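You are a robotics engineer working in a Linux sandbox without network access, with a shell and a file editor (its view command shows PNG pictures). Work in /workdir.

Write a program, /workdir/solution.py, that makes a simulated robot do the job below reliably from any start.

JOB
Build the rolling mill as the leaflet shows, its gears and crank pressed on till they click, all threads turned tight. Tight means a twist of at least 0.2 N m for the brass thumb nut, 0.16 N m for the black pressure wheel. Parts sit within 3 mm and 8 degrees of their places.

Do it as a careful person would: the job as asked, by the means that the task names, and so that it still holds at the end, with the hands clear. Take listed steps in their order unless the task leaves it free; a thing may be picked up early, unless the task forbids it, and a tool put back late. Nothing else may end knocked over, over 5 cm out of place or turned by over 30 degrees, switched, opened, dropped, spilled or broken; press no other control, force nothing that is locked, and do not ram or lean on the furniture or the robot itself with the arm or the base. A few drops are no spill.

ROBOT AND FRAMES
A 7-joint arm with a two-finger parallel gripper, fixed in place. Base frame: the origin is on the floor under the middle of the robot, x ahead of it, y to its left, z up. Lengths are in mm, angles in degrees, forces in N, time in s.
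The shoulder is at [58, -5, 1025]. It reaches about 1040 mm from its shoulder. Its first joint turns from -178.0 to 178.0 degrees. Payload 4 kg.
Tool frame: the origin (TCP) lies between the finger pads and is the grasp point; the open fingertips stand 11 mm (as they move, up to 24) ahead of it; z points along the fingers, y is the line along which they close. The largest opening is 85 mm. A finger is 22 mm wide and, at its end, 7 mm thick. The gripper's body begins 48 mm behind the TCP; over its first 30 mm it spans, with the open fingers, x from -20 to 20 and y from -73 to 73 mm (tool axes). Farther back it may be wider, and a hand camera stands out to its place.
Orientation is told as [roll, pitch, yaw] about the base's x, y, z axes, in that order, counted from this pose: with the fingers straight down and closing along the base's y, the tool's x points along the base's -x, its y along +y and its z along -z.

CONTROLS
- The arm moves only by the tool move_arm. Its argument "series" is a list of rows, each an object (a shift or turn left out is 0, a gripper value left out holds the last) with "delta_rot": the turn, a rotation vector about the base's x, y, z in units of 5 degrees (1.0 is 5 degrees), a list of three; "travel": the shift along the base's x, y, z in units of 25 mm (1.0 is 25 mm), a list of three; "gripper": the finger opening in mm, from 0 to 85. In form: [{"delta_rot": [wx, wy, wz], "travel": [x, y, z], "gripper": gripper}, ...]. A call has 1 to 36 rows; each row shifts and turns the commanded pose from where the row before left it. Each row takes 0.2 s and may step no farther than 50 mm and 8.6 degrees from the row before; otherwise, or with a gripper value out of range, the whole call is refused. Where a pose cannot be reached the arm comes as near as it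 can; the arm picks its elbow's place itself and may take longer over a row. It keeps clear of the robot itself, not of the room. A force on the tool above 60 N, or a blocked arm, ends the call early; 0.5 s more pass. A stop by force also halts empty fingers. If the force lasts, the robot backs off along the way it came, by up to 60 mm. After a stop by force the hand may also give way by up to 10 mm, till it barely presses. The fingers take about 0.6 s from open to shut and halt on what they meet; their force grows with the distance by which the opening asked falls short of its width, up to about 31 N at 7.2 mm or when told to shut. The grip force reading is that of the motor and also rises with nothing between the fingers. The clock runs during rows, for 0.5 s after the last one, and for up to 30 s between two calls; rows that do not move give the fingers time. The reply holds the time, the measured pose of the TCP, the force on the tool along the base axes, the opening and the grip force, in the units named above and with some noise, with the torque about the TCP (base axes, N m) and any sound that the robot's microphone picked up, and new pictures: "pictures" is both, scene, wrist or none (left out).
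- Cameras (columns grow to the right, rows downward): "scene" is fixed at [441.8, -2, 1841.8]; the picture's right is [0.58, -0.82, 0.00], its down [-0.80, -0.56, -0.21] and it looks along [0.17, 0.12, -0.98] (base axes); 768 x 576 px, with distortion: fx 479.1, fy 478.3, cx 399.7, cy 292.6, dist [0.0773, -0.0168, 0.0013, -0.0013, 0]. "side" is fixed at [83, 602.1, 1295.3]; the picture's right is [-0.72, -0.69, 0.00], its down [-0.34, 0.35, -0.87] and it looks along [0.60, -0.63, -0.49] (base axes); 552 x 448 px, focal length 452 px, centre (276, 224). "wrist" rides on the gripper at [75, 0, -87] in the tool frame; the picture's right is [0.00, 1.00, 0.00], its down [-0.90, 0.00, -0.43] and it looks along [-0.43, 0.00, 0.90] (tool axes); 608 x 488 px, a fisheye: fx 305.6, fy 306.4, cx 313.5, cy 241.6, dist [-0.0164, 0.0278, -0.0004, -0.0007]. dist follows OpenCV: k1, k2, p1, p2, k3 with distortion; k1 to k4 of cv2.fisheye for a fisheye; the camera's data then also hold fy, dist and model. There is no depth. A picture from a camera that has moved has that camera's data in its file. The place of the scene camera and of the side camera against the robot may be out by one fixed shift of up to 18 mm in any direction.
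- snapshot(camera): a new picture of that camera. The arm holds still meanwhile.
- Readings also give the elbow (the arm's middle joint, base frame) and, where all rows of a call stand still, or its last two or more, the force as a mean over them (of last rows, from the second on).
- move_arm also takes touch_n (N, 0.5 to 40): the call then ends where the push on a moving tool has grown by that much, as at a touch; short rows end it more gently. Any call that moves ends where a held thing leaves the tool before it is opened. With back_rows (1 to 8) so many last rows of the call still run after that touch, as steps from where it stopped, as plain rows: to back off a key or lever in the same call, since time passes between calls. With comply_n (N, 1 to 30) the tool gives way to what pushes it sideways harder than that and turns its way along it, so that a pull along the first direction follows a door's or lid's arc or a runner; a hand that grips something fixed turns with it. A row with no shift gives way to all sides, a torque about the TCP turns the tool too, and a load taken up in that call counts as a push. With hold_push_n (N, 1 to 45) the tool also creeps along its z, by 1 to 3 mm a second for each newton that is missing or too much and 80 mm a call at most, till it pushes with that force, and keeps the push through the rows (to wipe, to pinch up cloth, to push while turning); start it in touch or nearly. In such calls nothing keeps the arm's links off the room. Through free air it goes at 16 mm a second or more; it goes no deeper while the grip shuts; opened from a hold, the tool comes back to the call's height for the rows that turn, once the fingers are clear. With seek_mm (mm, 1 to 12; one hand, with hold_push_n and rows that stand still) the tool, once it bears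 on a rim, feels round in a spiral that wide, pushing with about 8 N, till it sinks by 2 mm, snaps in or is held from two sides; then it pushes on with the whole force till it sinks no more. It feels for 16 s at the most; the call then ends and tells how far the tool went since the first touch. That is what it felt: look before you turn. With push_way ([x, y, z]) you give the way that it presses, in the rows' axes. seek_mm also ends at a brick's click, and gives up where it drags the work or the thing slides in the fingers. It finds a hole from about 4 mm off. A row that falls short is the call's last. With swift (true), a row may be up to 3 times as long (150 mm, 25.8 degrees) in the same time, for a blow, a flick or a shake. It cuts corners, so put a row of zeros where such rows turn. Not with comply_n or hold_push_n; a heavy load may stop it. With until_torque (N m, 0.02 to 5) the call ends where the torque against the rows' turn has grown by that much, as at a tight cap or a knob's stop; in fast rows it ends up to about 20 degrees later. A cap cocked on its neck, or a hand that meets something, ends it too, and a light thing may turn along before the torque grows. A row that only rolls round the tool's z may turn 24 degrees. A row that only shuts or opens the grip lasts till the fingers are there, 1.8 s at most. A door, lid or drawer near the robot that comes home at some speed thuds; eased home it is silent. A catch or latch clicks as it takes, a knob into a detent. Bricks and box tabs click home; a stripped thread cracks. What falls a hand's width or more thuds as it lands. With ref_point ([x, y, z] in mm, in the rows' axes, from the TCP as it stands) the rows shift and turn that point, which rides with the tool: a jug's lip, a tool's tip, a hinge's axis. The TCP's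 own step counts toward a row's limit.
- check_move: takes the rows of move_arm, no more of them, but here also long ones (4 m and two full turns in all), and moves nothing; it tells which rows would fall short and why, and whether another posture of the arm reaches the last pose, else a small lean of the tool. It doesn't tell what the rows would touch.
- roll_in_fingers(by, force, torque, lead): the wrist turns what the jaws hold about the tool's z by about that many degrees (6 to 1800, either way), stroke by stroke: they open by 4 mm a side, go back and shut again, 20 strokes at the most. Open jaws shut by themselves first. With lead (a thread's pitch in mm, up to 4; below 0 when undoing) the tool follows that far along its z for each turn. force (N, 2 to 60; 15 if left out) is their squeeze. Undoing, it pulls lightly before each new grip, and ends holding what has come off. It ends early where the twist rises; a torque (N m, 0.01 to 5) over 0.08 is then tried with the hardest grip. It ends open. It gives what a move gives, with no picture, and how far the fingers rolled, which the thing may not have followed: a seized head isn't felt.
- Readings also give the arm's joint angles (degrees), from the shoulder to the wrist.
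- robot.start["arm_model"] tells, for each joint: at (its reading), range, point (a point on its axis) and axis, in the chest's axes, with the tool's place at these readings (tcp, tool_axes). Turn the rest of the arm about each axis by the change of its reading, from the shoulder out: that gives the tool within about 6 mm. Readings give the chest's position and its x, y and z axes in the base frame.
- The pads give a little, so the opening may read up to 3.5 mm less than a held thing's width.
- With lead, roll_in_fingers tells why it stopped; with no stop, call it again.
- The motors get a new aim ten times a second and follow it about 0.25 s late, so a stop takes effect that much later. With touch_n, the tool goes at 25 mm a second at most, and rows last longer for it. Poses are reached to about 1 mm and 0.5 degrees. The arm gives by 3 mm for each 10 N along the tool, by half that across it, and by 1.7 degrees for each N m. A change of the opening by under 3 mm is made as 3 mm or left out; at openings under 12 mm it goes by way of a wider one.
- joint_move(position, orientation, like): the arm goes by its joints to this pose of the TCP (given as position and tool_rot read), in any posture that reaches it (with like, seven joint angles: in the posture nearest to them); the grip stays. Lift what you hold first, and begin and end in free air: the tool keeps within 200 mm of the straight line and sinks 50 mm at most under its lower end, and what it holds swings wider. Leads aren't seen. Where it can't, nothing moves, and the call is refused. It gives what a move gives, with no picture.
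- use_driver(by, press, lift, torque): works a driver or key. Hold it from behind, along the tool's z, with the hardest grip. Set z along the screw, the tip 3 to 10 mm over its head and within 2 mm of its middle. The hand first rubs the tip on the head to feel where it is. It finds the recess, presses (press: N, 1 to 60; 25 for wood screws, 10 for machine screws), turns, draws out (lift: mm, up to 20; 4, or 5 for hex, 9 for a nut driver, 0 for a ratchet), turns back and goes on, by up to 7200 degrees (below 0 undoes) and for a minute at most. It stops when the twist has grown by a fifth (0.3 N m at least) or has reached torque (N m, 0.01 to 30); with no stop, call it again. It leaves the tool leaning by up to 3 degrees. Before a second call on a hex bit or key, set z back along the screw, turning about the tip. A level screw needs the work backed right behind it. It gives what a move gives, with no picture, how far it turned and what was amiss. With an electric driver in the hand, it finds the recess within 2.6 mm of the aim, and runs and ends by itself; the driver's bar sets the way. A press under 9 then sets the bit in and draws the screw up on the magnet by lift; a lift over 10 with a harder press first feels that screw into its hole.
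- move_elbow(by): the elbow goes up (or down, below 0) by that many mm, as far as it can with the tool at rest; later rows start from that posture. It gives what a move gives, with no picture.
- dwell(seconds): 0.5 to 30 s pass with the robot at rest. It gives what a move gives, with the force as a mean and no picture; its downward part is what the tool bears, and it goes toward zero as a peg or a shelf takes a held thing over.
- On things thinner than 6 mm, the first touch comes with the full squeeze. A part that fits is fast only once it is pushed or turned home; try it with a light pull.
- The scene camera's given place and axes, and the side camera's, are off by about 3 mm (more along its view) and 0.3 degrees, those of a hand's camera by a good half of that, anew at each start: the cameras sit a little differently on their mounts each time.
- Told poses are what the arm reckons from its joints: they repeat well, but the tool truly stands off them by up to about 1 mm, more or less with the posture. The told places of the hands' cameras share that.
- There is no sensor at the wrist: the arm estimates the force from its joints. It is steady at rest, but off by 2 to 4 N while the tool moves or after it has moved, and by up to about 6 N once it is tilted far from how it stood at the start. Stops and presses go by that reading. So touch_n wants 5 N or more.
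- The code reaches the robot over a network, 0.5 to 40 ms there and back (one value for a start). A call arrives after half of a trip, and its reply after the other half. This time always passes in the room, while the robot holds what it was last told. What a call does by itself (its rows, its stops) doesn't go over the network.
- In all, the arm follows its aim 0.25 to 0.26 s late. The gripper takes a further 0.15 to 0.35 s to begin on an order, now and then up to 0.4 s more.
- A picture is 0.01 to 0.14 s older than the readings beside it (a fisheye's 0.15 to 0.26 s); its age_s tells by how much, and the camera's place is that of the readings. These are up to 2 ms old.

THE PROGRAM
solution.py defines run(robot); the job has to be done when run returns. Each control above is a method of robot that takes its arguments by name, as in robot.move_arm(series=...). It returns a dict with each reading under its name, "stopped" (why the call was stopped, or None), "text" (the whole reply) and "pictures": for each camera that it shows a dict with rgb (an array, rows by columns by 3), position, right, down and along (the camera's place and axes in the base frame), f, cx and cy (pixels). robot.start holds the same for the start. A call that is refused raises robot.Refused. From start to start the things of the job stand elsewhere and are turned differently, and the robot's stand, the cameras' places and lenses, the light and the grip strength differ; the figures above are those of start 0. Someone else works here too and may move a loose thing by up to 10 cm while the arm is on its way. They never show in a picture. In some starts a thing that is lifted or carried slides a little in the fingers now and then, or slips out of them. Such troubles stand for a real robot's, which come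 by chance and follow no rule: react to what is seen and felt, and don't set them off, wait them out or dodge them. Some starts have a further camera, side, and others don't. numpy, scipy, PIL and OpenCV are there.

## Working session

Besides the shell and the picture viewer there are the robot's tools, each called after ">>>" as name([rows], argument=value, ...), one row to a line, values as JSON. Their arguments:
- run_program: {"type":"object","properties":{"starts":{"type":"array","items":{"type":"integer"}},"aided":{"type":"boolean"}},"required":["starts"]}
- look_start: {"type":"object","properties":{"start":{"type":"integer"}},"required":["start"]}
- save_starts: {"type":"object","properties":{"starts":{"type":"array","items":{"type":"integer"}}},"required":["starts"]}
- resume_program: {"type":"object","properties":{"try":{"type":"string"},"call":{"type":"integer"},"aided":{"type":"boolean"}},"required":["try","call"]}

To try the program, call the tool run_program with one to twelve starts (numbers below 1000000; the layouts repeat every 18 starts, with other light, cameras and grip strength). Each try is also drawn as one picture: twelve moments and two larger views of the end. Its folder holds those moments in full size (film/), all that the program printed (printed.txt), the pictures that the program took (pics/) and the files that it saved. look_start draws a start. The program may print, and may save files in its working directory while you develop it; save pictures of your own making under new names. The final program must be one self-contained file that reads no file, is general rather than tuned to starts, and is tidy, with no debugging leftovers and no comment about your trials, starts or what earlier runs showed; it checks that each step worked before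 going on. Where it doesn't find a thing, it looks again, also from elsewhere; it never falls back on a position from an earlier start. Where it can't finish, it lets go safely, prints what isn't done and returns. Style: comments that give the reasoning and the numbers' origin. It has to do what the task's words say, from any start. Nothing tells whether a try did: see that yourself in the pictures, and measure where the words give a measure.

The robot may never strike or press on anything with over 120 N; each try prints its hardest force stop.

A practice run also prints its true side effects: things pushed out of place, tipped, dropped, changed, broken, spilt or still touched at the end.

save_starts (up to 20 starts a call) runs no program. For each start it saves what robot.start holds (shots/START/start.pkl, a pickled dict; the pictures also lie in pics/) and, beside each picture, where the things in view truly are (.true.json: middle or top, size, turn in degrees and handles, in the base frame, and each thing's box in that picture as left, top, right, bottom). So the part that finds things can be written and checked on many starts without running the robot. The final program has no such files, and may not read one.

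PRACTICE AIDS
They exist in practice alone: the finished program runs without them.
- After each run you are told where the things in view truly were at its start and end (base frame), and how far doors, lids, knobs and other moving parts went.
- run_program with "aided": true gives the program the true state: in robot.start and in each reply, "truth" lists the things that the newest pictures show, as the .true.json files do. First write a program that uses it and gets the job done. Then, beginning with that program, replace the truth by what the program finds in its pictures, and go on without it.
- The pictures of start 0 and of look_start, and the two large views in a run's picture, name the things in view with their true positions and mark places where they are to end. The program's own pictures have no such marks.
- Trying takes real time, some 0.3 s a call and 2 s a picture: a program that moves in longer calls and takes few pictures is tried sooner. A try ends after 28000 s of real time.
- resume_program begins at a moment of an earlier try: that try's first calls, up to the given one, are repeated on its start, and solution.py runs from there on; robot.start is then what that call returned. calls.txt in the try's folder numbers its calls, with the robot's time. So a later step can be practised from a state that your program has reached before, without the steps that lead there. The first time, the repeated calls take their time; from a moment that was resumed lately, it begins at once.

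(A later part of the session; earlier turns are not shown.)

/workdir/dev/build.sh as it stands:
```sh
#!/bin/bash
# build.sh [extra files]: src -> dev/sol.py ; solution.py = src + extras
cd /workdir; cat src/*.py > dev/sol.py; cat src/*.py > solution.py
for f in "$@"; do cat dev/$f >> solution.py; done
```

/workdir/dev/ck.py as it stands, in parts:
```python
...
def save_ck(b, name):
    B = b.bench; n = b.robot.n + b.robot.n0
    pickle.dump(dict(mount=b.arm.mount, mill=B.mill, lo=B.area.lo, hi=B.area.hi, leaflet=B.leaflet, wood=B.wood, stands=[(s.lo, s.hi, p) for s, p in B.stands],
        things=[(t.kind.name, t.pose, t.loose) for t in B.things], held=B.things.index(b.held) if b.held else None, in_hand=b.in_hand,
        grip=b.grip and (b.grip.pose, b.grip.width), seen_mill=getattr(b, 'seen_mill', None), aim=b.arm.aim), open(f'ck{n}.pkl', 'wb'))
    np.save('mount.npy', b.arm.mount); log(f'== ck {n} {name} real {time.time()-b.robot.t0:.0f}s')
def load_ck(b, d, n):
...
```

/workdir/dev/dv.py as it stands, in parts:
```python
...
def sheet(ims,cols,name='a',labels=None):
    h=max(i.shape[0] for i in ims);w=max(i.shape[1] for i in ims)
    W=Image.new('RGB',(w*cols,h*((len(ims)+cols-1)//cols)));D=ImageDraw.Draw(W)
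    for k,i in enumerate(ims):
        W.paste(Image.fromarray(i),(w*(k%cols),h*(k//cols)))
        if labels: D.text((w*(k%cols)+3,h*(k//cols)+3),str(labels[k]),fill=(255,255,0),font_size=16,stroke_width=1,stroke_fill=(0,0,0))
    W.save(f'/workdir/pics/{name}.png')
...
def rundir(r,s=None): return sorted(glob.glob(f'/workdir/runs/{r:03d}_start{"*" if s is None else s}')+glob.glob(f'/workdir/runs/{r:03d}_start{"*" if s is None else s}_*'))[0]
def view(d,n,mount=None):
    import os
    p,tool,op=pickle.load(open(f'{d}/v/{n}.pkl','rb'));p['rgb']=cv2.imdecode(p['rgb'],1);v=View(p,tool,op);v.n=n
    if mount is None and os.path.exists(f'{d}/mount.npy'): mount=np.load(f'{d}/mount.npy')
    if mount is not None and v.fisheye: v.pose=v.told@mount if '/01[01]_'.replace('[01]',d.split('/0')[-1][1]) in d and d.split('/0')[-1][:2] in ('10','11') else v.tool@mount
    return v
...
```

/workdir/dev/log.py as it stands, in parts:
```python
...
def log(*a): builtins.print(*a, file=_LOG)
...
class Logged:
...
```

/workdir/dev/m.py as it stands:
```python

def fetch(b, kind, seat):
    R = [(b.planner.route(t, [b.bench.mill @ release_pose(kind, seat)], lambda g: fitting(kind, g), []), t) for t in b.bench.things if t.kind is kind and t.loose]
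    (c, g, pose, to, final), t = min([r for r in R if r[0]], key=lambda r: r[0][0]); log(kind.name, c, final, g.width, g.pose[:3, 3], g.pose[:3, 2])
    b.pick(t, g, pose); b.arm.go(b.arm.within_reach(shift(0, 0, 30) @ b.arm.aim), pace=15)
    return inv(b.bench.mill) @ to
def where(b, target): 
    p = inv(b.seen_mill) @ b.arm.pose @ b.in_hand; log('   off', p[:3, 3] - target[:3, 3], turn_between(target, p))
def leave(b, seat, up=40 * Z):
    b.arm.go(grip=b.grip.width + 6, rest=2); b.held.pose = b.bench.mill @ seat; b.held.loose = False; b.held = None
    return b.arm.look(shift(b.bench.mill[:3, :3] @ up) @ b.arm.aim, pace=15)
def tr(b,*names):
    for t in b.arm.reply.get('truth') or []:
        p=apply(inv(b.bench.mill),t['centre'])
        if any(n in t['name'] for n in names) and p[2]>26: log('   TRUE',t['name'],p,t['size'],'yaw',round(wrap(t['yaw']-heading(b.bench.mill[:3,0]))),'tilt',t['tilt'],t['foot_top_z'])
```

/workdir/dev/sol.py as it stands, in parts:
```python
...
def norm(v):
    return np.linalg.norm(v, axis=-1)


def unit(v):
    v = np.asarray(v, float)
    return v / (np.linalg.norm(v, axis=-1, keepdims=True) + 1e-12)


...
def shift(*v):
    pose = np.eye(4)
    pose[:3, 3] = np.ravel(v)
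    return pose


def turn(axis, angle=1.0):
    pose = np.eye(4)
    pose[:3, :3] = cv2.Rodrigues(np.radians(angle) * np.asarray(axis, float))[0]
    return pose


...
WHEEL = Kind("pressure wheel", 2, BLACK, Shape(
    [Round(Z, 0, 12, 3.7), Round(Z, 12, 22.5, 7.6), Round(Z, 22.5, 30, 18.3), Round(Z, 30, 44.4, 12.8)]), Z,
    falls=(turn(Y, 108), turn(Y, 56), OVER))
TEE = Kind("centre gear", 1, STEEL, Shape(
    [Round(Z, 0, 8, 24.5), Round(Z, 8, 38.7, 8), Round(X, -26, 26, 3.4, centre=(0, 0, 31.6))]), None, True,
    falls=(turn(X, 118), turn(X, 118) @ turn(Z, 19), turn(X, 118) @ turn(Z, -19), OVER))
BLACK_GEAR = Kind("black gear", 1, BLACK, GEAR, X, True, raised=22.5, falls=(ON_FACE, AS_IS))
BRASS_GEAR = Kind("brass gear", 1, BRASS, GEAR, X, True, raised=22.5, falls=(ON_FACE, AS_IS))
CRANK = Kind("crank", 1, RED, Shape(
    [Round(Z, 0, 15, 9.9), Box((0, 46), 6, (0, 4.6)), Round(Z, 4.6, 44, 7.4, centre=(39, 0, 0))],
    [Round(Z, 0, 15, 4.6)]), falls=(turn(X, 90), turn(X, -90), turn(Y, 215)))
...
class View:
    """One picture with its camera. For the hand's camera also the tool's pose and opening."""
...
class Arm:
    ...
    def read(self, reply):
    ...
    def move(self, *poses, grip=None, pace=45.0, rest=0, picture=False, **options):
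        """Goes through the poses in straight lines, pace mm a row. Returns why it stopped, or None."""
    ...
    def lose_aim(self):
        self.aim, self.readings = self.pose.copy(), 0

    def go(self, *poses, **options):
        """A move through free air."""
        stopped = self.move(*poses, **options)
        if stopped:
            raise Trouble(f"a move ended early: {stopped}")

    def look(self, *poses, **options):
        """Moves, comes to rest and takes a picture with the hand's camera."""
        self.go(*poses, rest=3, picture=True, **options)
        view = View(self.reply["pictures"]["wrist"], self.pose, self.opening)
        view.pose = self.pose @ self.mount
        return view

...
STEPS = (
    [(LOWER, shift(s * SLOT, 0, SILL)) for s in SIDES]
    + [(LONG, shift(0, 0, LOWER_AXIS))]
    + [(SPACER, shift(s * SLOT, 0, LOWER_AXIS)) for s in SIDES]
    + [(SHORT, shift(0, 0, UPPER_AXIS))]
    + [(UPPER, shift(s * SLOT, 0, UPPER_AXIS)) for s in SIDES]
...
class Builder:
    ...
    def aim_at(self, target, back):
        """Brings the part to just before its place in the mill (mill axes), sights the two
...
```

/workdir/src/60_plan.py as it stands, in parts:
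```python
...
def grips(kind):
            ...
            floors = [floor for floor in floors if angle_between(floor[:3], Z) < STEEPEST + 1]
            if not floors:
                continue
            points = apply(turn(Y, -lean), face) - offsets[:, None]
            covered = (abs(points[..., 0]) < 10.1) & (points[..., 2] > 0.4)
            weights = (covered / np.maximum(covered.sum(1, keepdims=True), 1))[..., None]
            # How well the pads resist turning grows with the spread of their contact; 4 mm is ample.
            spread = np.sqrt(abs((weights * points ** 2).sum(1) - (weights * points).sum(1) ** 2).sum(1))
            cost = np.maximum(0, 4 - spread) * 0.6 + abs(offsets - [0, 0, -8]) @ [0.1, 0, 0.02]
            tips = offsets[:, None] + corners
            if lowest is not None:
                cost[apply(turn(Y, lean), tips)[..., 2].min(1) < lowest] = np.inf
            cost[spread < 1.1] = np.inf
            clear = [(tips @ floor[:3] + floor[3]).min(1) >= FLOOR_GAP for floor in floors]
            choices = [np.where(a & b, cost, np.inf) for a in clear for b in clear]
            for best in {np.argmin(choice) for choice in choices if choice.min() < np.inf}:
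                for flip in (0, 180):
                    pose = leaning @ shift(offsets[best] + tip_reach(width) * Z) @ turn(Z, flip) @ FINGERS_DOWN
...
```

>>> resume_program(try="014_start14", call=139, aided=true)

```text
start 14: the program ran to its end; ended at 573 s after 22 calls; force stops 0; side effects: none; picture: runs/015_start14/film.png
truly, at the start (base frame, mm): 
truly, at the end (base frame, mm): black spacer block middle [517.0, 233.0, 811.0], turned -44.0 degrees; bronze bearing middle [577.0, 174.0, 839.0], turned -45.0 degrees; bronze bearing middle [517.0, 233.0, 784.0], turned -45.0 degrees; bronze bearing middle [517.0, 233.0, 839.0], turned -44.0 degrees; steel feed table middle [515.0, 172.0, 806.0], turned -45.0 degrees; long steel roll middle [558.0, 191.0, 794.0], turned 45.0 degrees; short steel roll middle [551.0, 199.0, 829.0], turned -134.0 degrees; green mill bridge middle [547.0, 203.0, 870.0], turned -45.0 degrees; silver handle wheel middle [687.0, -120.0, 759.0], turned 68.0 degrees; brass thumb nut middle [492.0, 208.0, 869.0], turned 51.0 degrees; brass thumb nut middle [527.0, 359.0, 748.0], turned 31.0 degrees; black pressure wheel middle [551.0, 82.0, 762.0], turned -161.0 degrees; black pressure wheel middle [517.0, 233.0, 872.0], turned -46.0 degrees; brass gear middle [643.0, 45.0, 762.0], turned 41.0 degrees; black gear middle [676.0, 8.0, 762.0], turned 41.0 degrees; red handled crank middle [894.0, 254.0, 762.0], turned 55.0 degrees
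```

```bash
cd /workdir; tail -3 runs/014*/calls.txt|cut -c1-200; cut -c1-400 runs/015*/log.txt | grep -v "way h\|view"
```

```text
137 341.4 s move_arm
138 372.9 s roll_in_fingers
139 374.3 s move_arm
  #140 t377 move n8 p[490.9 207.7 893.0] F[-0.9 0.4 1.0] T[0.08 -0.1 0.17] o38.1 g0.1 j[25 94 -17 57 -100] 
  #141 t386 move n23 pic p[490.9 208.0 892.0] F[1.7 -0.8 2.1] T[0.05 0.24 0.21] o33.3 g0.0 j[74 95 -50 75 -73] 
   TRUE brass thumb nut [-41.61 -35.11 133.1 ] [25.0, 25.0, 16.0] yaw -114 tilt 0 [865.0, 881.0]
== ck 141 own real 9s
  #142 t394 move n23 pic p[490.9 207.9 891.7] F[0.2 -2.0 2.0] T[0.33 0.1 0.15] o33.3 g0.0 j[75 95 -51 76 -72] 
   TRUE brass thumb nut [-41.61 -35.11 132.1 ] [25.0, 25.0, 16.0] yaw 13 tilt 0 [864.0, 880.0]
== ck 142 own real 16s
  #143 t402 move n23 pic p[491.0 207.8 890.7] F[-1.2 1.5 1.7] T[-0.24 -0.21 0.18] o33.3 g0.0 j[75 95 -51 76 -72] 
   TRUE brass thumb nut [-41.61 -35.11 132.1 ] [25.0, 25.0, 16.0] yaw 147 tilt 0 [864.0, 880.0]
== ck 143 own real 24s
  #144 t410 move n23 pic p[490.9 207.4 890.1] F[0.5 -1.4 1.9] T[0.29 0.09 0.15] o33.3 g0.1 j[75 95 -51 76 -71] 
   TRUE brass thumb nut [-41.61 -35.11 131.1 ] [25.0, 25.0, 16.0] yaw -77 tilt 0 [863.0, 879.0]
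== ck 144 own real 32s
  #145 t416 move n24 p[491.4 207.7 889.7] F[-0.7 -1.8 2.5] T[0.21 -0.34 0.03] o33.3 g0.1 j[26 94 -18 58 100] 
  #146 t460 roll by=1800 lead=1.25 torque=0.35 p[492.6 207.8 887.5] F[-1.1 -1.4 0.9] T[0.27 -0.23 0.13] o37.5 g0.0 j[32 94 -22 59 -32] fingers rolled: 545.0 | strokes: 5 | stopped: the twist at the wrist rose to the torque asked for
  #147 t462 move n4 pic p[492.6 207.8 887.4] F[-1.1 -1.4 0.9] T[0.26 -0.23 0.14] o37.5 g0.0 j[32 94 -22 59 -32] 
   TRUE brass thumb nut [-41.61 -35.11 129.1 ] [25.0, 25.0, 16.0] yaw 96 tilt 0 [861.0, 877.0]
== ck 147 rolled real 80s
  #148 t463 move n3 g=30.4 p[492.6 207.8 887.4] F[-1.1 -1.4 0.9] T[0.26 -0.24 0.13] o30.5 g0.0 j[32 94 -22 59 -32] 
  #149 t465 move n6 pic p[492.8 207.6 927.3] F[0.2 0.5 0.2] T[-0.02 -0.01 0.02] o30.5 g0.1 j[33 90 -20 64 -34] 
== ck 149 13 pressure wheel real 83s
pressure wheel 4.238236686348413 True 25.6 [ 0.    0.   56.56] [ 0.  0. -1.]
  #150 t469 move n11 pic g=41.6 p[487.8 -23.9 856.9] F[-0.3 -0.6 1.1] T[0.07 0.09 0.13] o41.7 g0.1 j[28 107 -20 47 13] 
seen [0.06 0.82 0.  ] [0.42] 0.39 0.9368932038834952
  #151 t471 move n5 p[561.4 -36.2 812.5] F[0.6 0.0 1.5] T[0.01 0.16 0.12] o41.7 g0.1 j[25 94 -22 49 14] 
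  #152 t472 move n2 touch_n=8 p[561.5 -36.6 796.4] F[1.1 0.1 2.7] T[-0.05 0.11 0.19] o41.7 g0.0 j[24 94 -23 46 15] 
  #153 t474 move n2 g=0.0 p[561.5 -36.6 796.5] F[1.3 0.2 2.7] T[-0.06 0.1 0.18] o25.5 g40.8 j[24 94 -23 46 15] 
grip -0.10000000000000142
  #154 t475 move n3 p[561.0 -36.4 826.8] F[-0.4 -1.2 0.8] T[0.26 -0.25 -0.05] o25.5 g40.7 j[27 93 -23 51 15] 
  #155 t479 move n15 pic p[516.3 233.3 923.9] F[-0.8 -0.6 1.3] T[0.22 -0.16 0.09] o25.5 g40.6 j[17 84 -10 64 12] 
frame [ 0.2  -0.07 -0.38] [-0.1] 0.65
hand [-0.41  0.28 -0.35  0.01 -1.32  0.  ] ray -0.35 perp -0.09 y 0.29 0.48
   TRUE black pressure wheel [-41.62   0.24 149.1 ] [35.0, 35.0, 44.0] yaw -4 tilt 0 [867.0, 912.0]
  #156 t480 move n3 p[516.6 233.3 920.8] F[-0.6 -1.4 1.7] T[0.34 -0.15 0.09] o25.5 g41.2 j[17 84 -11 64 12] 
   off [-0.39 -0.09 15.9 ] [-0.1   0.03  0.07]
== ck 156 hover real 99s
  #157 t481 move n3 pic touch_n=7 p[516.6 233.1 909.9] F[-1.9 -1.5 1.5] T[0.28 -0.37 0.17] o25.5 g40.9 j[18 85 -12 62 13] stopped in row 2: the force on the tool changed by as much as was asked; the commanded pose now lies on the row's line, as far along as the tool got
   off [-0.22 -0.13  5.  ] [-0.   -0.    0.07]
   TRUE black pressure wheel [-41.62   0.24 136.1 ] [35.0, 35.0, 44.0] yaw -4 tilt 0 [853.0, 898.0]
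== ck 157 on real 103s
  #158 t530 roll by=720 lead=1.25 torque=0.3 p[517.2 233.0 907.3] F[0.4 0.2 -0.2] T[-0.04 -0.02 -0.02] o38.9 g0.0 j[43 87 -29 65 -153] fingers rolled: 720.0 | strokes: 5
  #159 t532 move n4 pic p[517.2 233.0 907.3] F[0.4 0.3 -0.1] T[-0.02 -0.02 -0.01] o38.9 g0.0 j[43 87 -29 65 -153] 
   TRUE black pressure wheel [-41.62   0.24 133.1 ] [35.0, 35.0, 44.0] yaw -4 tilt 0 [851.0, 895.0]
   off [0.04 1.25 2.4 ] [  0.52  -1.11 179.97]
== ck 159 rolled real 160s
  #160 t572 roll by=1800 lead=1.25 torque=0.3 p[516.4 232.9 907.8] F[-0.3 -0.5 2.1] T[0.15 -0.11 0.16] o39.2 g0.1 j[26 87 -17 61 -105] fingers rolled: 342.0 | strokes: 4 | stopped: the twist at the wrist rose to the torque asked for
  #161 t573 move n4 pic p[516.4 232.9 907.7] F[-0.3 -0.6 1.9] T[0.14 -0.1 0.16] o39.2 g0.0 j[26 87 -17 61 -105] 
   TRUE black pressure wheel [-41.62   0.24 132.1 ] [35.0, 35.0, 44.0] yaw -1 tilt 0 [850.0, 894.0]
   off [-0.39  0.72  2.81] [   0.39    0.97 -122.83]
== ck 161 rolled real 202s
```

```bash
cd /workdir/dev; cat > e7.py <<'E'
def twist(b,deg,g=0):
    a=b.arm; a.go(grip=g,rest=1); t0=a.reply['torque'][2]
    a.move(*[a.aim@turn(Z,deg*k/4) for k in range(1,5)],rest=4); t1=a.reply['torque'][2]
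    a.look(grip=b.grip.width+8); log('TWIST',t0,t1,a.reply['torque'][2]); tr(b,'pressure')
def run(robot):
    robot=Logged(robot); b=Builder(robot); a=b.arm; load_ck(b,15,161)
    B=b.bench
    a.go(a.aim@turn(Z,-110))
    twist(b,3,22); twist(b,3); twist(b,10)
    leave(b,STEPS[13][1])
    for i,(kind,seat) in list(enumerate(STEPS))[14:]:
        save_ck(b,f'{i} {kind.name}')
        target=fetch(b,kind,seat); nm={WHEEL:'pressure',TEE:'silver',CRANK:'crank'}.get(kind,kind.name)
        back={WHEEL:18*Z,TEE:30*Z,BRASS_GEAR:36*X,BLACK_GEAR:19*X,CRANK:23*X}[kind]; way=B.mill[:3,:3]@unit(back)
        tool=b.aim_at(target,back); tr(b,nm)
        a.go(shift((norm(back)-2)*way)@tool,rest=2); where(b,target); save_ck(b,'hover')
        r=a.move(tool,touch_n=7,rest=2,picture=True); where(b,target); View(a.reply['pictures']['wrist'],a.pose,a.opening)
        tr(b,nm); save_ck(b,'on')
        if kind is WHEEL:
            a.read(robot.roll_in_fingers(by=1800,lead=1.25,torque=0.3)); a.lose_aim()
        elif kind is not TEE:
            a.move(rest=4,hold_push_n=24,seek_mm=2.5,push_way=(-way).tolist(),picture=True); where(b,target); tr(b,nm,'roll'); View(a.reply['pictures']['wrist'],a.pose,a.opening)
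        leave(b,seat,40*unit(back)); tr(b,nm)
    save_ck(b,'end')
E
./build.sh log.py ck.py m.py e7.py
```

```text
(no output)
```

>>> resume_program(try="015_start14", call=161, aided=true)

```text
start 14: the program crashed; ended at 634 s after 29 calls; force stops 0; side effects: none; picture: runs/016_start14/film.png
truly, at the start (base frame, mm): 
truly, at the end (base frame, mm): black spacer block middle [517.0, 233.0, 811.0], turned -44.0 degrees; steel feed table middle [578.0, 235.0, 806.0], turned -45.0 degrees; bronze bearing middle [517.0, 233.0, 784.0], turned -45.0 degrees; bronze bearing middle [517.0, 233.0, 839.0], turned -44.0 degrees; steel feed table middle [515.0, 172.0, 806.0], turned -45.0 degrees; long steel roll middle [558.0, 191.0, 794.0], turned 45.0 degrees; short steel roll middle [551.0, 199.0, 829.0], turned -134.0 degrees; green mill bridge middle [547.0, 203.0, 870.0], turned -45.0 degrees; silver handle wheel middle [667.0, -84.0, 759.0], turned 80.0 degrees; brass thumb nut middle [492.0, 208.0, 869.0], turned 51.0 degrees; brass thumb nut middle [527.0, 359.0, 748.0], turned 31.0 degrees; black pressure wheel middle [528.0, -3.0, 755.0], turned 171.0 degrees; black pressure wheel middle [517.0, 233.0, 872.0], turned -49.0 degrees; brass gear middle [643.0, 45.0, 762.0], turned 41.0 degrees; black gear middle [676.0, 8.0, 762.0], turned 41.0 degrees; red handled crank middle [894.0, 254.0, 762.0], turned 55.0 degrees
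Traceback (most recent call last):
  File "solution.py", line 1344, in run
    tool=b.aim_at(target,back); tr(b,nm)
  File "solution.py", line 1254, in aim_at
    view = arm.look(*self.way_to(arm.within_reach(shift(0, 0, 25) @ hover)), hover)
  File "solution.py", line 660, in look
    self.go(*poses, rest=3, picture=True, **options)
    ~~~~~~~^^^^^^^^^^^^^^^^^^^^^^^^^^^^^^^^^^^^^^^^^
  File "solution.py", line 656, in go
    raise Trouble(f"a move ended early: {stopped}")
<run_path>.Trouble: a move ended early: stopped in row 6: the held thing left the tool; the commanded pose is now the measured one
```

```bash
cd /workdir; cut -c1-330 runs/016*/log.txt | grep -v "way h" | sed 's/the force on the tool changed.*/TOUCH/'
```

```text
  view 1
  #162 t577 move n14 p[516.4 233.1 907.6] F[-0.4 0.4 3.5] T[0.02 -0.01 0.26] o39.2 g0.1 j[-3 86 1 60 -10] 
  #163 t578 move n2 g=22.0 p[516.5 232.8 907.6] F[-0.4 0.3 3.4] T[-0.03 -0.04 0.21] o26.0 g15.9 j[-2 86 1 60 -11] 
  #164 t580 move n8 p[516.4 232.8 907.6] F[0.2 0.4 3.0] T[-0.04 0.05 0.28] o25.5 g16.2 j[-2 86 1 60 -13] 
  #165 t582 move n4 pic g=33.6 p[516.4 232.8 907.5] F[0.1 0.5 3.0] T[-0.04 0.07 0.24] o33.9 g0.0 j[-2 86 1 60 -13] 
  view 2
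TWIST 0.21 0.28 0.24
   TRUE black pressure wheel [-41.62   0.24 132.1 ] [35.0, 35.0, 44.0] yaw -1 tilt 0 [850.0, 894.0]
  #166 t584 move n2 g=0.0 p[516.4 232.8 907.6] F[0.2 0.5 3.1] T[-0.03 0.08 0.26] o25.5 g41.1 j[-2 86 1 60 -13] 
  #167 t586 move n8 p[516.4 232.8 907.6] F[0.3 0.2 2.8] T[-0.08 -0.02 0.52] o25.5 g40.3 j[-1 86 0 60 -16] 
  #168 t588 move n4 pic g=33.6 p[516.3 232.8 907.5] F[-0.0 0.7 3.1] T[-0.16 -0.08 0.22] o33.6 g0.0 j[-1 86 0 59 -16] 
  view 3
TWIST 0.26 0.52 0.22
   TRUE black pressure wheel [-41.62   0.24 132.1 ] [35.0, 35.0, 44.0] yaw -2 tilt 0 [850.0, 894.0]
  #169 t589 move n2 g=0.0 p[516.3 232.8 907.6] F[-0.1 0.8 3.3] T[-0.18 -0.07 0.21] o25.5 g40.7 j[-1 86 0 60 -16] 
  #170 t591 move n8 p[516.4 232.7 907.5] F[0.0 0.1 3.5] T[-0.06 -0.13 0.62] o25.5 g40.7 j[1 86 -1 59 -24] 
  #171 t593 move n4 pic g=33.6 p[516.4 232.7 907.6] F[-0.1 0.1 3.6] T[0.0 -0.08 0.16] o33.9 g0.1 j[2 86 -2 59 -24] 
  view 4
TWIST 0.21 0.62 0.16
   TRUE black pressure wheel [-41.62   0.24 132.1 ] [35.0, 35.0, 44.0] yaw -4 tilt 0 [850.0, 894.0]
  #172 t594 move n3 g=31.6 p[516.4 232.7 907.5] F[-0.1 0.0 3.6] T[-0.01 -0.09 0.17] o31.1 g0.2 j[2 86 -2 59 -24] 
  #173 t596 move n6 pic p[516.1 233.5 947.2] F[-0.7 -0.2 1.3] T[0.15 -0.17 0.02] o31.1 g0.1 j[2 82 -1 65 -25] 
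  view 5
== ck 173 14 pressure wheel real 28s
pressure wheel 4.356250607158453 True 25.6 [ 0.    0.   56.56] [ 0.  0. -1.]
  #174 t600 move n12 pic g=41.6 p[500.7 26.3 856.2] F[-0.5 -1.8 1.6] T[0.3 -0.02 0.34] o42.0 g0.2 j[-9 103 6 46 40] 
  view 6
seen [0.2  0.72 0.  ] [1.73] 0.45 0.9353806781829814
  #175 t602 move n5 p[550.3 83.3 812.4] F[-1.8 -0.6 0.8] T[0.16 -0.42 0.19] o42.0 g0.1 j[-8 94 8 46 35] 
  #176 t603 move n2 touch_n=8 p[551.1 83.2 796.5] F[-1.1 -1.1 2.9] T[0.13 -0.14 0.28] o42.0 g0.1 j[-8 94 8 43 35] 
  #177 t605 move n2 g=0.0 p[551.2 83.2 796.7] F[-1.0 -1.2 2.8] T[0.12 -0.13 0.28] o0.0 g33.1 j[-8 94 8 43 35] 
grip -25.6
  #178 t606 move n3 p[550.5 83.7 826.4] F[-0.1 -0.6 0.2] T[0.31 -0.09 0.08] o0.0 g33.1 j[-8 93 8 47 35] 
  #179 t609 move n13 pic p[576.3 173.7 923.2] F[-0.2 0.3 1.1] T[0.01 0.0 0.04] o0.0 g32.7 j[-1 76 1 67 -4] 
  view 7
frame [ 0.05  0.07 -0.49] [0.09] 0.64
hand [ 0.83 -1.5   1.11 -0.02 -1.46 -0.  ] ray 0.24 perp 1.77 y -1.51 0.22
   TRUE black pressure wheel [-41.62   0.24 132.1 ] [35.0, 35.0, 44.0] yaw -4 tilt 0 [850.0, 894.0]
  #180 t610 move n3 p[576.5 172.4 923.3] F[-0.6 0.8 1.5] T[-0.1 -0.08 0.05] o0.0 g33.5 j[-1 76 1 67 -4] 
   off [-0.58  0.17 16.04] [-0.04  0.14 -0.08]
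== ck 180 hover real 44s
  #181 t612 move n3 pic touch_n=7 p[576.7 171.5 906.7] F[-1.9 0.6 2.1] T[-0.04 -0.24 0.19] o0.0 g32.5 j[-1 77 1 64 -4] 
   off [ 0.19 -0.33 -0.56] [-0.04  0.14 -0.08]
  view 8
   TRUE black pressure wheel [-41.62   0.24 132.1 ] [35.0, 35.0, 44.0] yaw -4 tilt 0 [850.0, 894.0]
== ck 181 on real 46s
  #182 t614 roll by=1800 lead=1.25 torque=0.3 p[576.7 171.5 906.8] F[-2.1 0.6 2.3] T[-0.03 -0.21 0.18] o0.0 g32.5 j[-1 77 1 64 -4] fingers rolled: 0.0 | strokes: 0 | stopped: the jaws are shut, and hold nothing
  #183 t615 move n3 g=31.6 p[576.7 171.5 906.8] F[-2.0 0.6 2.3] T[-0.02 -0.19 0.19] o31.9 g0.0 j[-1 77 1 64 -4] 
  #184 t617 move n6 pic p[576.3 172.1 947.0] F[-1.1 -1.3 0.8] T[0.22 -0.29 -0.04] o31.9 g0.0 j[-2 74 1 70 -4] 
  view 9
   TRUE black pressure wheel [-41.62   0.24 132.1 ] [35.0, 35.0, 44.0] yaw -4 tilt 0 [850.0, 894.0]
== ck 184 15 centre gear real 51s
centre gear 4.46699014821557 True 16 [ 0.    0.   38.45] [ 0.  0. -1.]
  #185 t626 move n20 pic g=32.0 p[698.1 -47.0 838.3] F[-0.6 -1.2 1.7] T[0.13 -0.07 0.07] o31.9 g0.0 j[24 56 -21 71 -82] 
  view 10
seen [ 0.05 -0.43  0.  ] [-1.78] 0.37 0.9473840821325956
  #186 t628 move n5 p[686.3 -120.7 807.8] F[0.8 -0.1 0.0] T[0.17 0.09 0.18] o31.9 g0.1 j[24 59 -22 66 -77] 
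  #187 t630 move n2 touch_n=8 p[687.1 -120.5 778.0] F[-0.5 -0.3 1.6] T[-0.03 -0.11 0.27] o31.9 g0.1 j[23 60 -22 63 -76] 
  #188 t631 move n2 g=0.0 p[687.1 -120.5 778.0] F[-0.4 -0.3 1.6] T[-0.02 -0.12 0.25] o15.7 g40.3 j[23 60 -22 63 -76] 
grip -0.3000000000000007
  #189 t632 move n3 p[686.7 -120.9 808.3] F[-0.1 -0.5 -0.6] T[-0.05 -0.02 -0.04] o15.7 g41.2 j[24 59 -22 67 -77] 
  #190 t634 move n17 pic p[644.0 -21.3 919.2] F[-0.3 -0.5 1.4] T[0.18 -0.07 0.1] o0.0 g32.6 j[20 66 -15 72 -67] heard: thud | stopped in row 6: the held thing left the tool; the commanded pose is now the measured one
```

```bash
cd /workdir/dev; ls ../runs/016_start14/film; cat > q.py <<'E'
from dv import *
d=rundir(16)
ims=[view(d,n).rgb for n in (5,6,10)]
F=sorted(glob.glob(d+'/film/*'))
ims+=[cv2.resize(np.array(Image.open(f).convert('RGB'))[120:380,330:660],(608,480),interpolation=cv2.INTER_CUBIC) for f in F[4:10]]
sheet(ims,3,'a',[5,6,10]+[f.split('/')[-1] for f in F[4:10]])
E
python q.py
```

```text
00_374s.png
01_395s.png
02_395s.png
03_416s.png
04_460s.png
05_460s.png
06_530s.png
07_530s.png
08_572s.png
09_603s.png
10_603s.png
11_634s.png
```

View /workdir/pics/a.png

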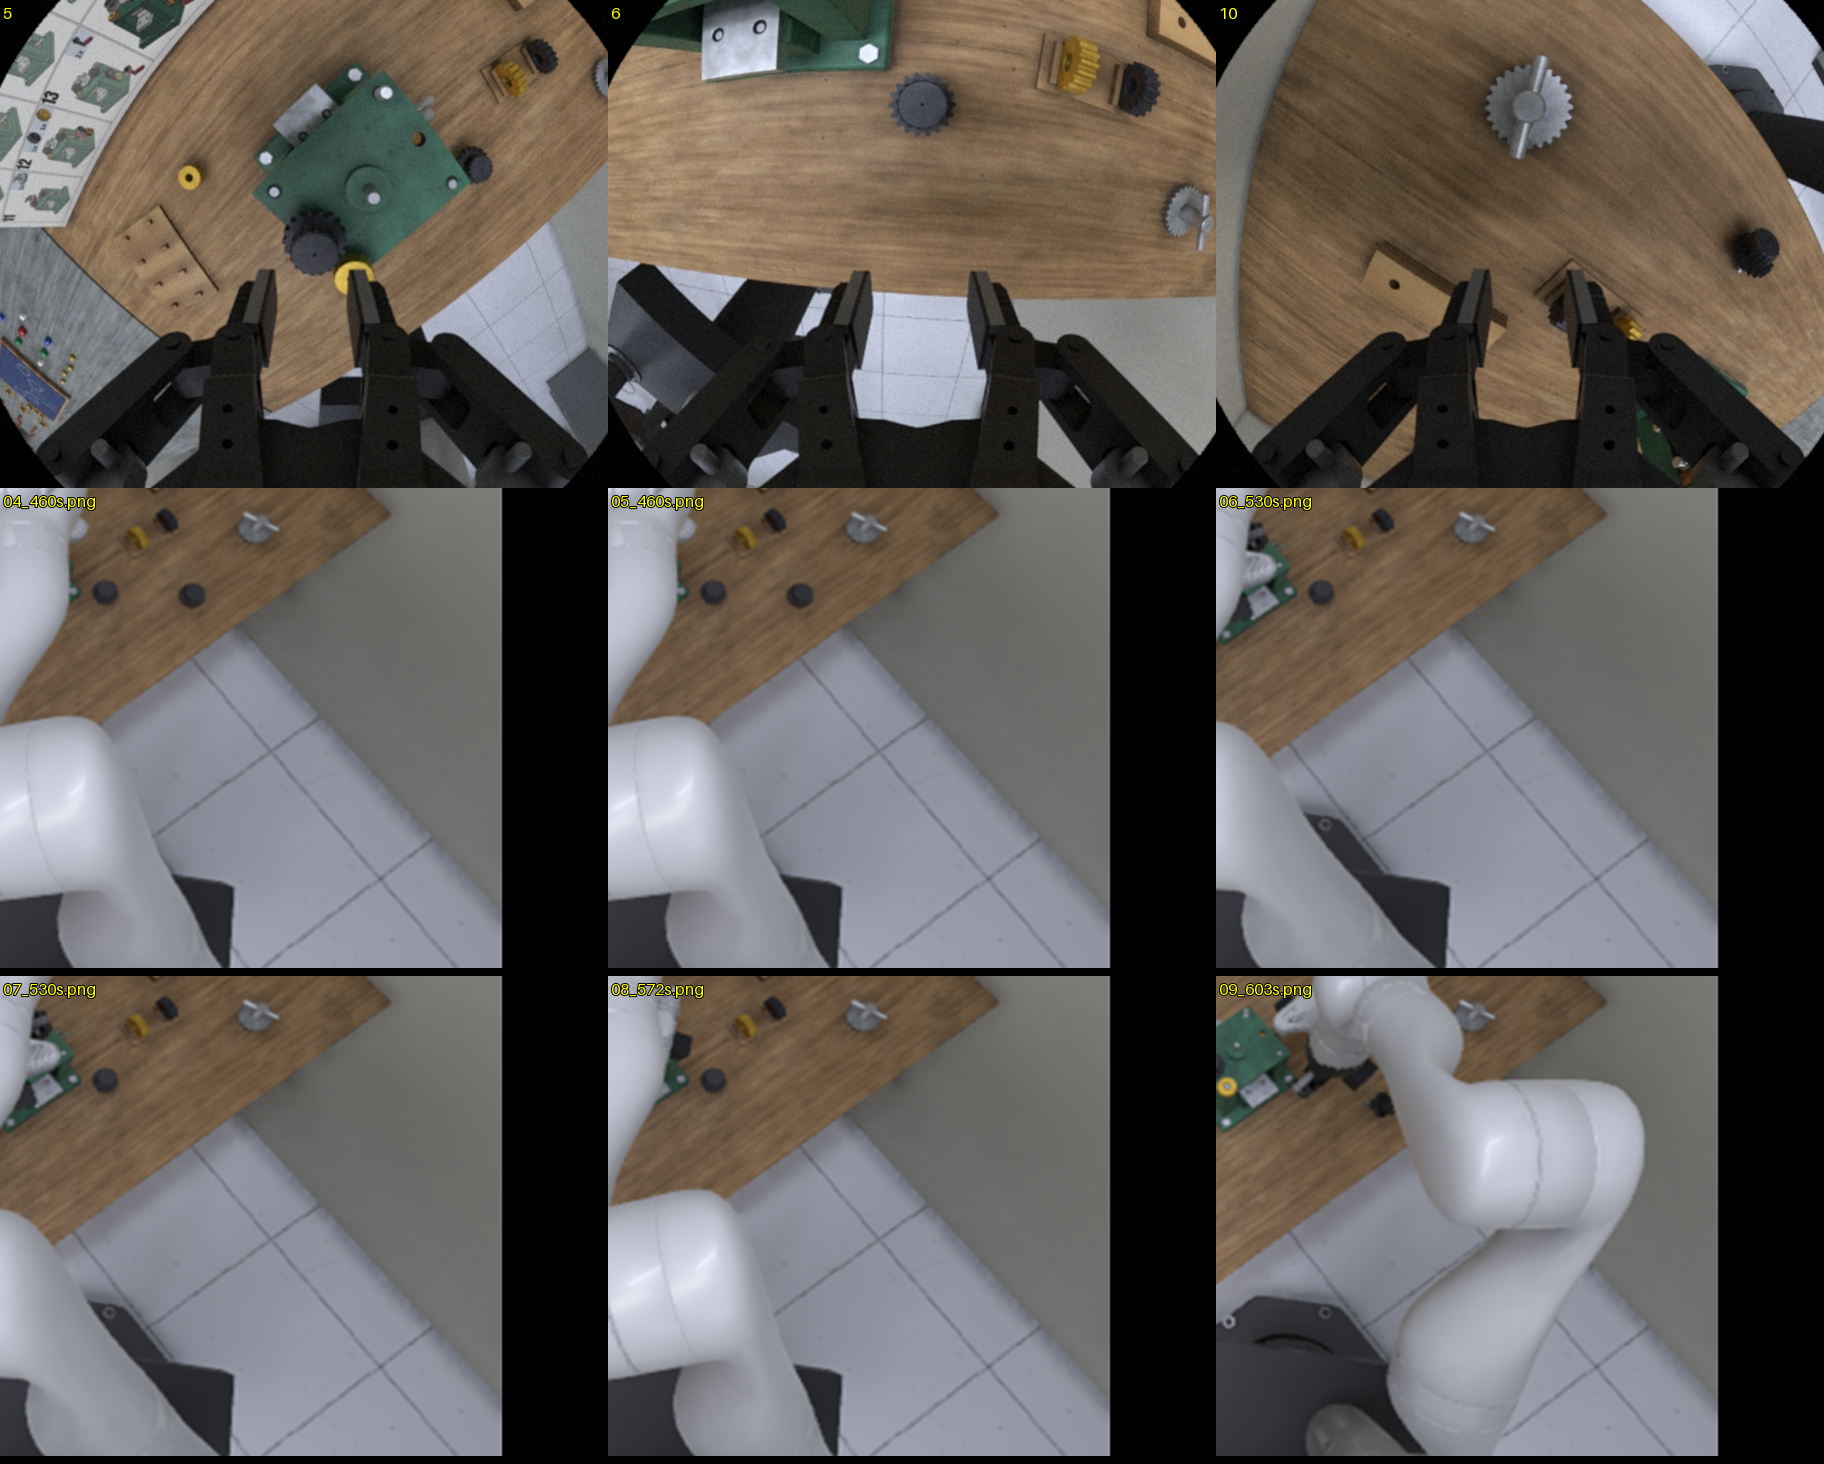

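```bash
cd /workdir/dev
cat > e7.py <<'E'
def run(robot):
    robot=Logged(robot); b=Builder(robot); a=b.arm; load_ck(b,16,184)
    B=b.bench
    for i,(kind,seat) in list(enumerate(STEPS))[16:]:
        save_ck(b,f'{i} {kind.name}')
        target=fetch(b,kind,seat); nm={WHEEL:'pressure',TEE:'silver',CRANK:'crank'}.get(kind,kind.name)
        back={WHEEL:18*Z,TEE:30*Z,BRASS_GEAR:36*X,BLACK_GEAR:19*X,CRANK:23*X}[kind]; way=B.mill[:3,:3]@unit(back)
        tool=b.aim_at(target,back); tr(b,nm)
        a.go(shift((norm(back)-2)*way)@tool,rest=2); where(b,target); save_ck(b,'hover')
        r=a.move(tool,touch_n=7,rest=2,picture=True); where(b,target); View(a.reply['pictures']['wrist'],a.pose,a.opening)
        tr(b,nm); save_ck(b,'on')
        a.move(rest=4,hold_push_n=24,seek_mm=2.5,push_way=(-way).tolist(),picture=True); where(b,target); tr(b,nm,'roll'); View(a.reply['pictures']['wrist'],a.pose,a.opening)
        leave(b,seat,40*unit(back)); tr(b,nm)
    save_ck(b,'end')
E
./build.sh log.py ck.py m.py e7.py
```

```text
(no output)
```

>>> resume_program(try="016_start14", call=184, aided=true)

```text
start 14: the program crashed; ended at 630 s after 5 calls; force stops 0; side effects: none; picture: runs/017_start14/film.png
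truly, at the start (base frame, mm): 
truly, at the end (base frame, mm): bronze bearing middle [577.0, 173.0, 784.0], turned -45.0 degrees; black spacer block middle [517.0, 233.0, 811.0], turned -44.0 degrees; steel feed table middle [578.0, 235.0, 806.0], turned -45.0 degrees; bronze bearing middle [517.0, 233.0, 784.0], turned -45.0 degrees; black spacer block middle [577.0, 174.0, 811.0], turned 135.0 degrees; bronze bearing middle [517.0, 233.0, 839.0], turned -44.0 degrees; steel feed table middle [515.0, 172.0, 806.0], turned -45.0 degrees; long steel roll middle [558.0, 191.0, 794.0], turned 45.0 degrees; short steel roll middle [551.0, 199.0, 829.0], turned -134.0 degrees; green mill bridge middle [547.0, 203.0, 870.0], turned -45.0 degrees; silver handle wheel middle [687.0, -120.0, 759.0], turned 68.0 degrees; brass thumb nut middle [492.0, 208.0, 869.0], turned 51.0 degrees; brass thumb nut middle [527.0, 359.0, 748.0], turned 31.0 degrees; black pressure wheel middle [528.0, -3.0, 755.0], turned 171.0 degrees; black pressure wheel middle [517.0, 233.0, 872.0], turned -49.0 degrees; brass gear middle [632.0, 58.0, 755.0], turned -40.0 degrees
Traceback (most recent call last):
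  File "solution.py", line 1335, in run
    target=fetch(b,kind,seat); nm={WHEEL:'pressure',TEE:'silver',CRANK:'crank'}.get(kind,kind.name)
  File "solution.py", line 1319, in fetch
    b.pick(t, g, pose); b.arm.go(b.arm.within_reach(shift(0, 0, 30) @ b.arm.aim), pace=15)
                        ~~~~~~~~^^^^^^^^^^^^^^^^^^^^^^^^^^^^^^^^^^^^^^^^^^^^^^^^^^^^^^^^^^
  File "solution.py", line 656, in go
    raise Trouble(f"a move ended early: {stopped}")
<run_path>.Trouble: a move ended early: stopped in row 3: the held thing left the tool; the commanded pose is now the measured one
```

```bash
cd /workdir; cut -c1-330 runs/017*/log.txt | grep -v "way h" | sed 's/the force on the tool changed.*/TOUCH/; s/ T\[[^]]*\]//'
```

```text
  view 1
== ck 184 16 brass gear real 0s
brass gear 6.8071640771523505 True 35 [10.21  0.   18.77] [-0.26  0.   -0.97]
  #185 t624 move n16 pic g=51.0 p[580.6 117.8 871.1] F[-1.4 -0.7 2.7] o50.7 g0.0 j[8 73 -19 73 -44] 
  view 2
seen [-0.73 -0.97  0.  ] [-1.12] 0.89 0.9230769230769231
  #186 t625 move n6 p[649.1 38.4 809.0] F[0.4 -0.9 0.4] o50.7 g0.1 j[9 57 -19 76 -38] 
  #187 t627 move n2 touch_n=8 p[649.7 37.9 781.2] F[0.7 -1.0 2.0] o50.7 g0.0 j[9 58 -19 74 -38] 
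  #188 t629 move n2 g=0.0 p[649.7 37.8 781.3] F[0.4 -1.0 2.0] o33.9 g40.5 j[9 58 -19 74 -38] 
grip -1.1000000000000014
  #189 t630 move n3 p[649.5 38.1 811.3] F[0.0 0.2 1.1] o23.2 g0.1 j[9 57 -19 76 -39] stopped in row 3: the held thing left the tool; the commanded pose is now the measured one
```

```bash
cd /workdir; python - <<'E'
p='src/60_plan.py';s=open(p).read()
s=s.replace("""            cost = np.maximum(0, 4 - spread) * 0.6 + abs(offsets - [0, 0, -8]) @ [0.1, 0, 0.02]
""","""            depth = (weights * points).sum(1)[:, 2]
            cost = (0.6 * np.maximum(0, 4 - spread) + 0.15 * np.maximum(0, 7 - depth)
                    + abs(offsets - [0, 0, -8]) @ [0.1, 0, 0.02])
""")
open(p,'w').write(s)
E
cd dev; ./build.sh log.py ck.py m.py e7.py
```

```text
(no output)
```

>>> resume_program(try="016_start14", call=184, aided=true)

```text
start 14: the program ran to its end; ended at 698 s after 33 calls; force stops 0; side effects: none; picture: runs/018_start14/film.png
truly, at the start (base frame, mm): 
truly, at the end (base frame, mm): bronze bearing middle [577.0, 173.0, 784.0], turned -45.0 degrees; black spacer block middle [517.0, 233.0, 811.0], turned -45.0 degrees; steel feed table middle [578.0, 235.0, 806.0], turned -45.0 degrees; bronze bearing middle [517.0, 233.0, 784.0], turned -45.0 degrees; black spacer block middle [577.0, 173.0, 811.0], turned 135.0 degrees; bronze bearing middle [517.0, 233.0, 839.0], turned -45.0 degrees; steel feed table middle [515.0, 172.0, 806.0], turned -45.0 degrees; long steel roll middle [557.0, 193.0, 794.0], turned 45.0 degrees; short steel roll middle [551.0, 199.0, 829.0], turned -135.0 degrees; green mill bridge middle [547.0, 203.0, 870.0], turned -45.0 degrees; silver handle wheel middle [687.0,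 -120.0, 759.0], turned 68.0 degrees; brass thumb nut middle [492.0, 208.0, 869.0], turned 51.0 degrees; brass thumb nut middle [527.0, 359.0, 748.0], turned 31.0 degrees; black pressure wheel middle [528.0, -3.0, 755.0], turned 171.0 degrees; black pressure wheel middle [517.0, 233.0, 872.0], turned -49.0 degrees; brass gear middle [589.0, 161.0, 794.0], turned 45.0 degrees
```

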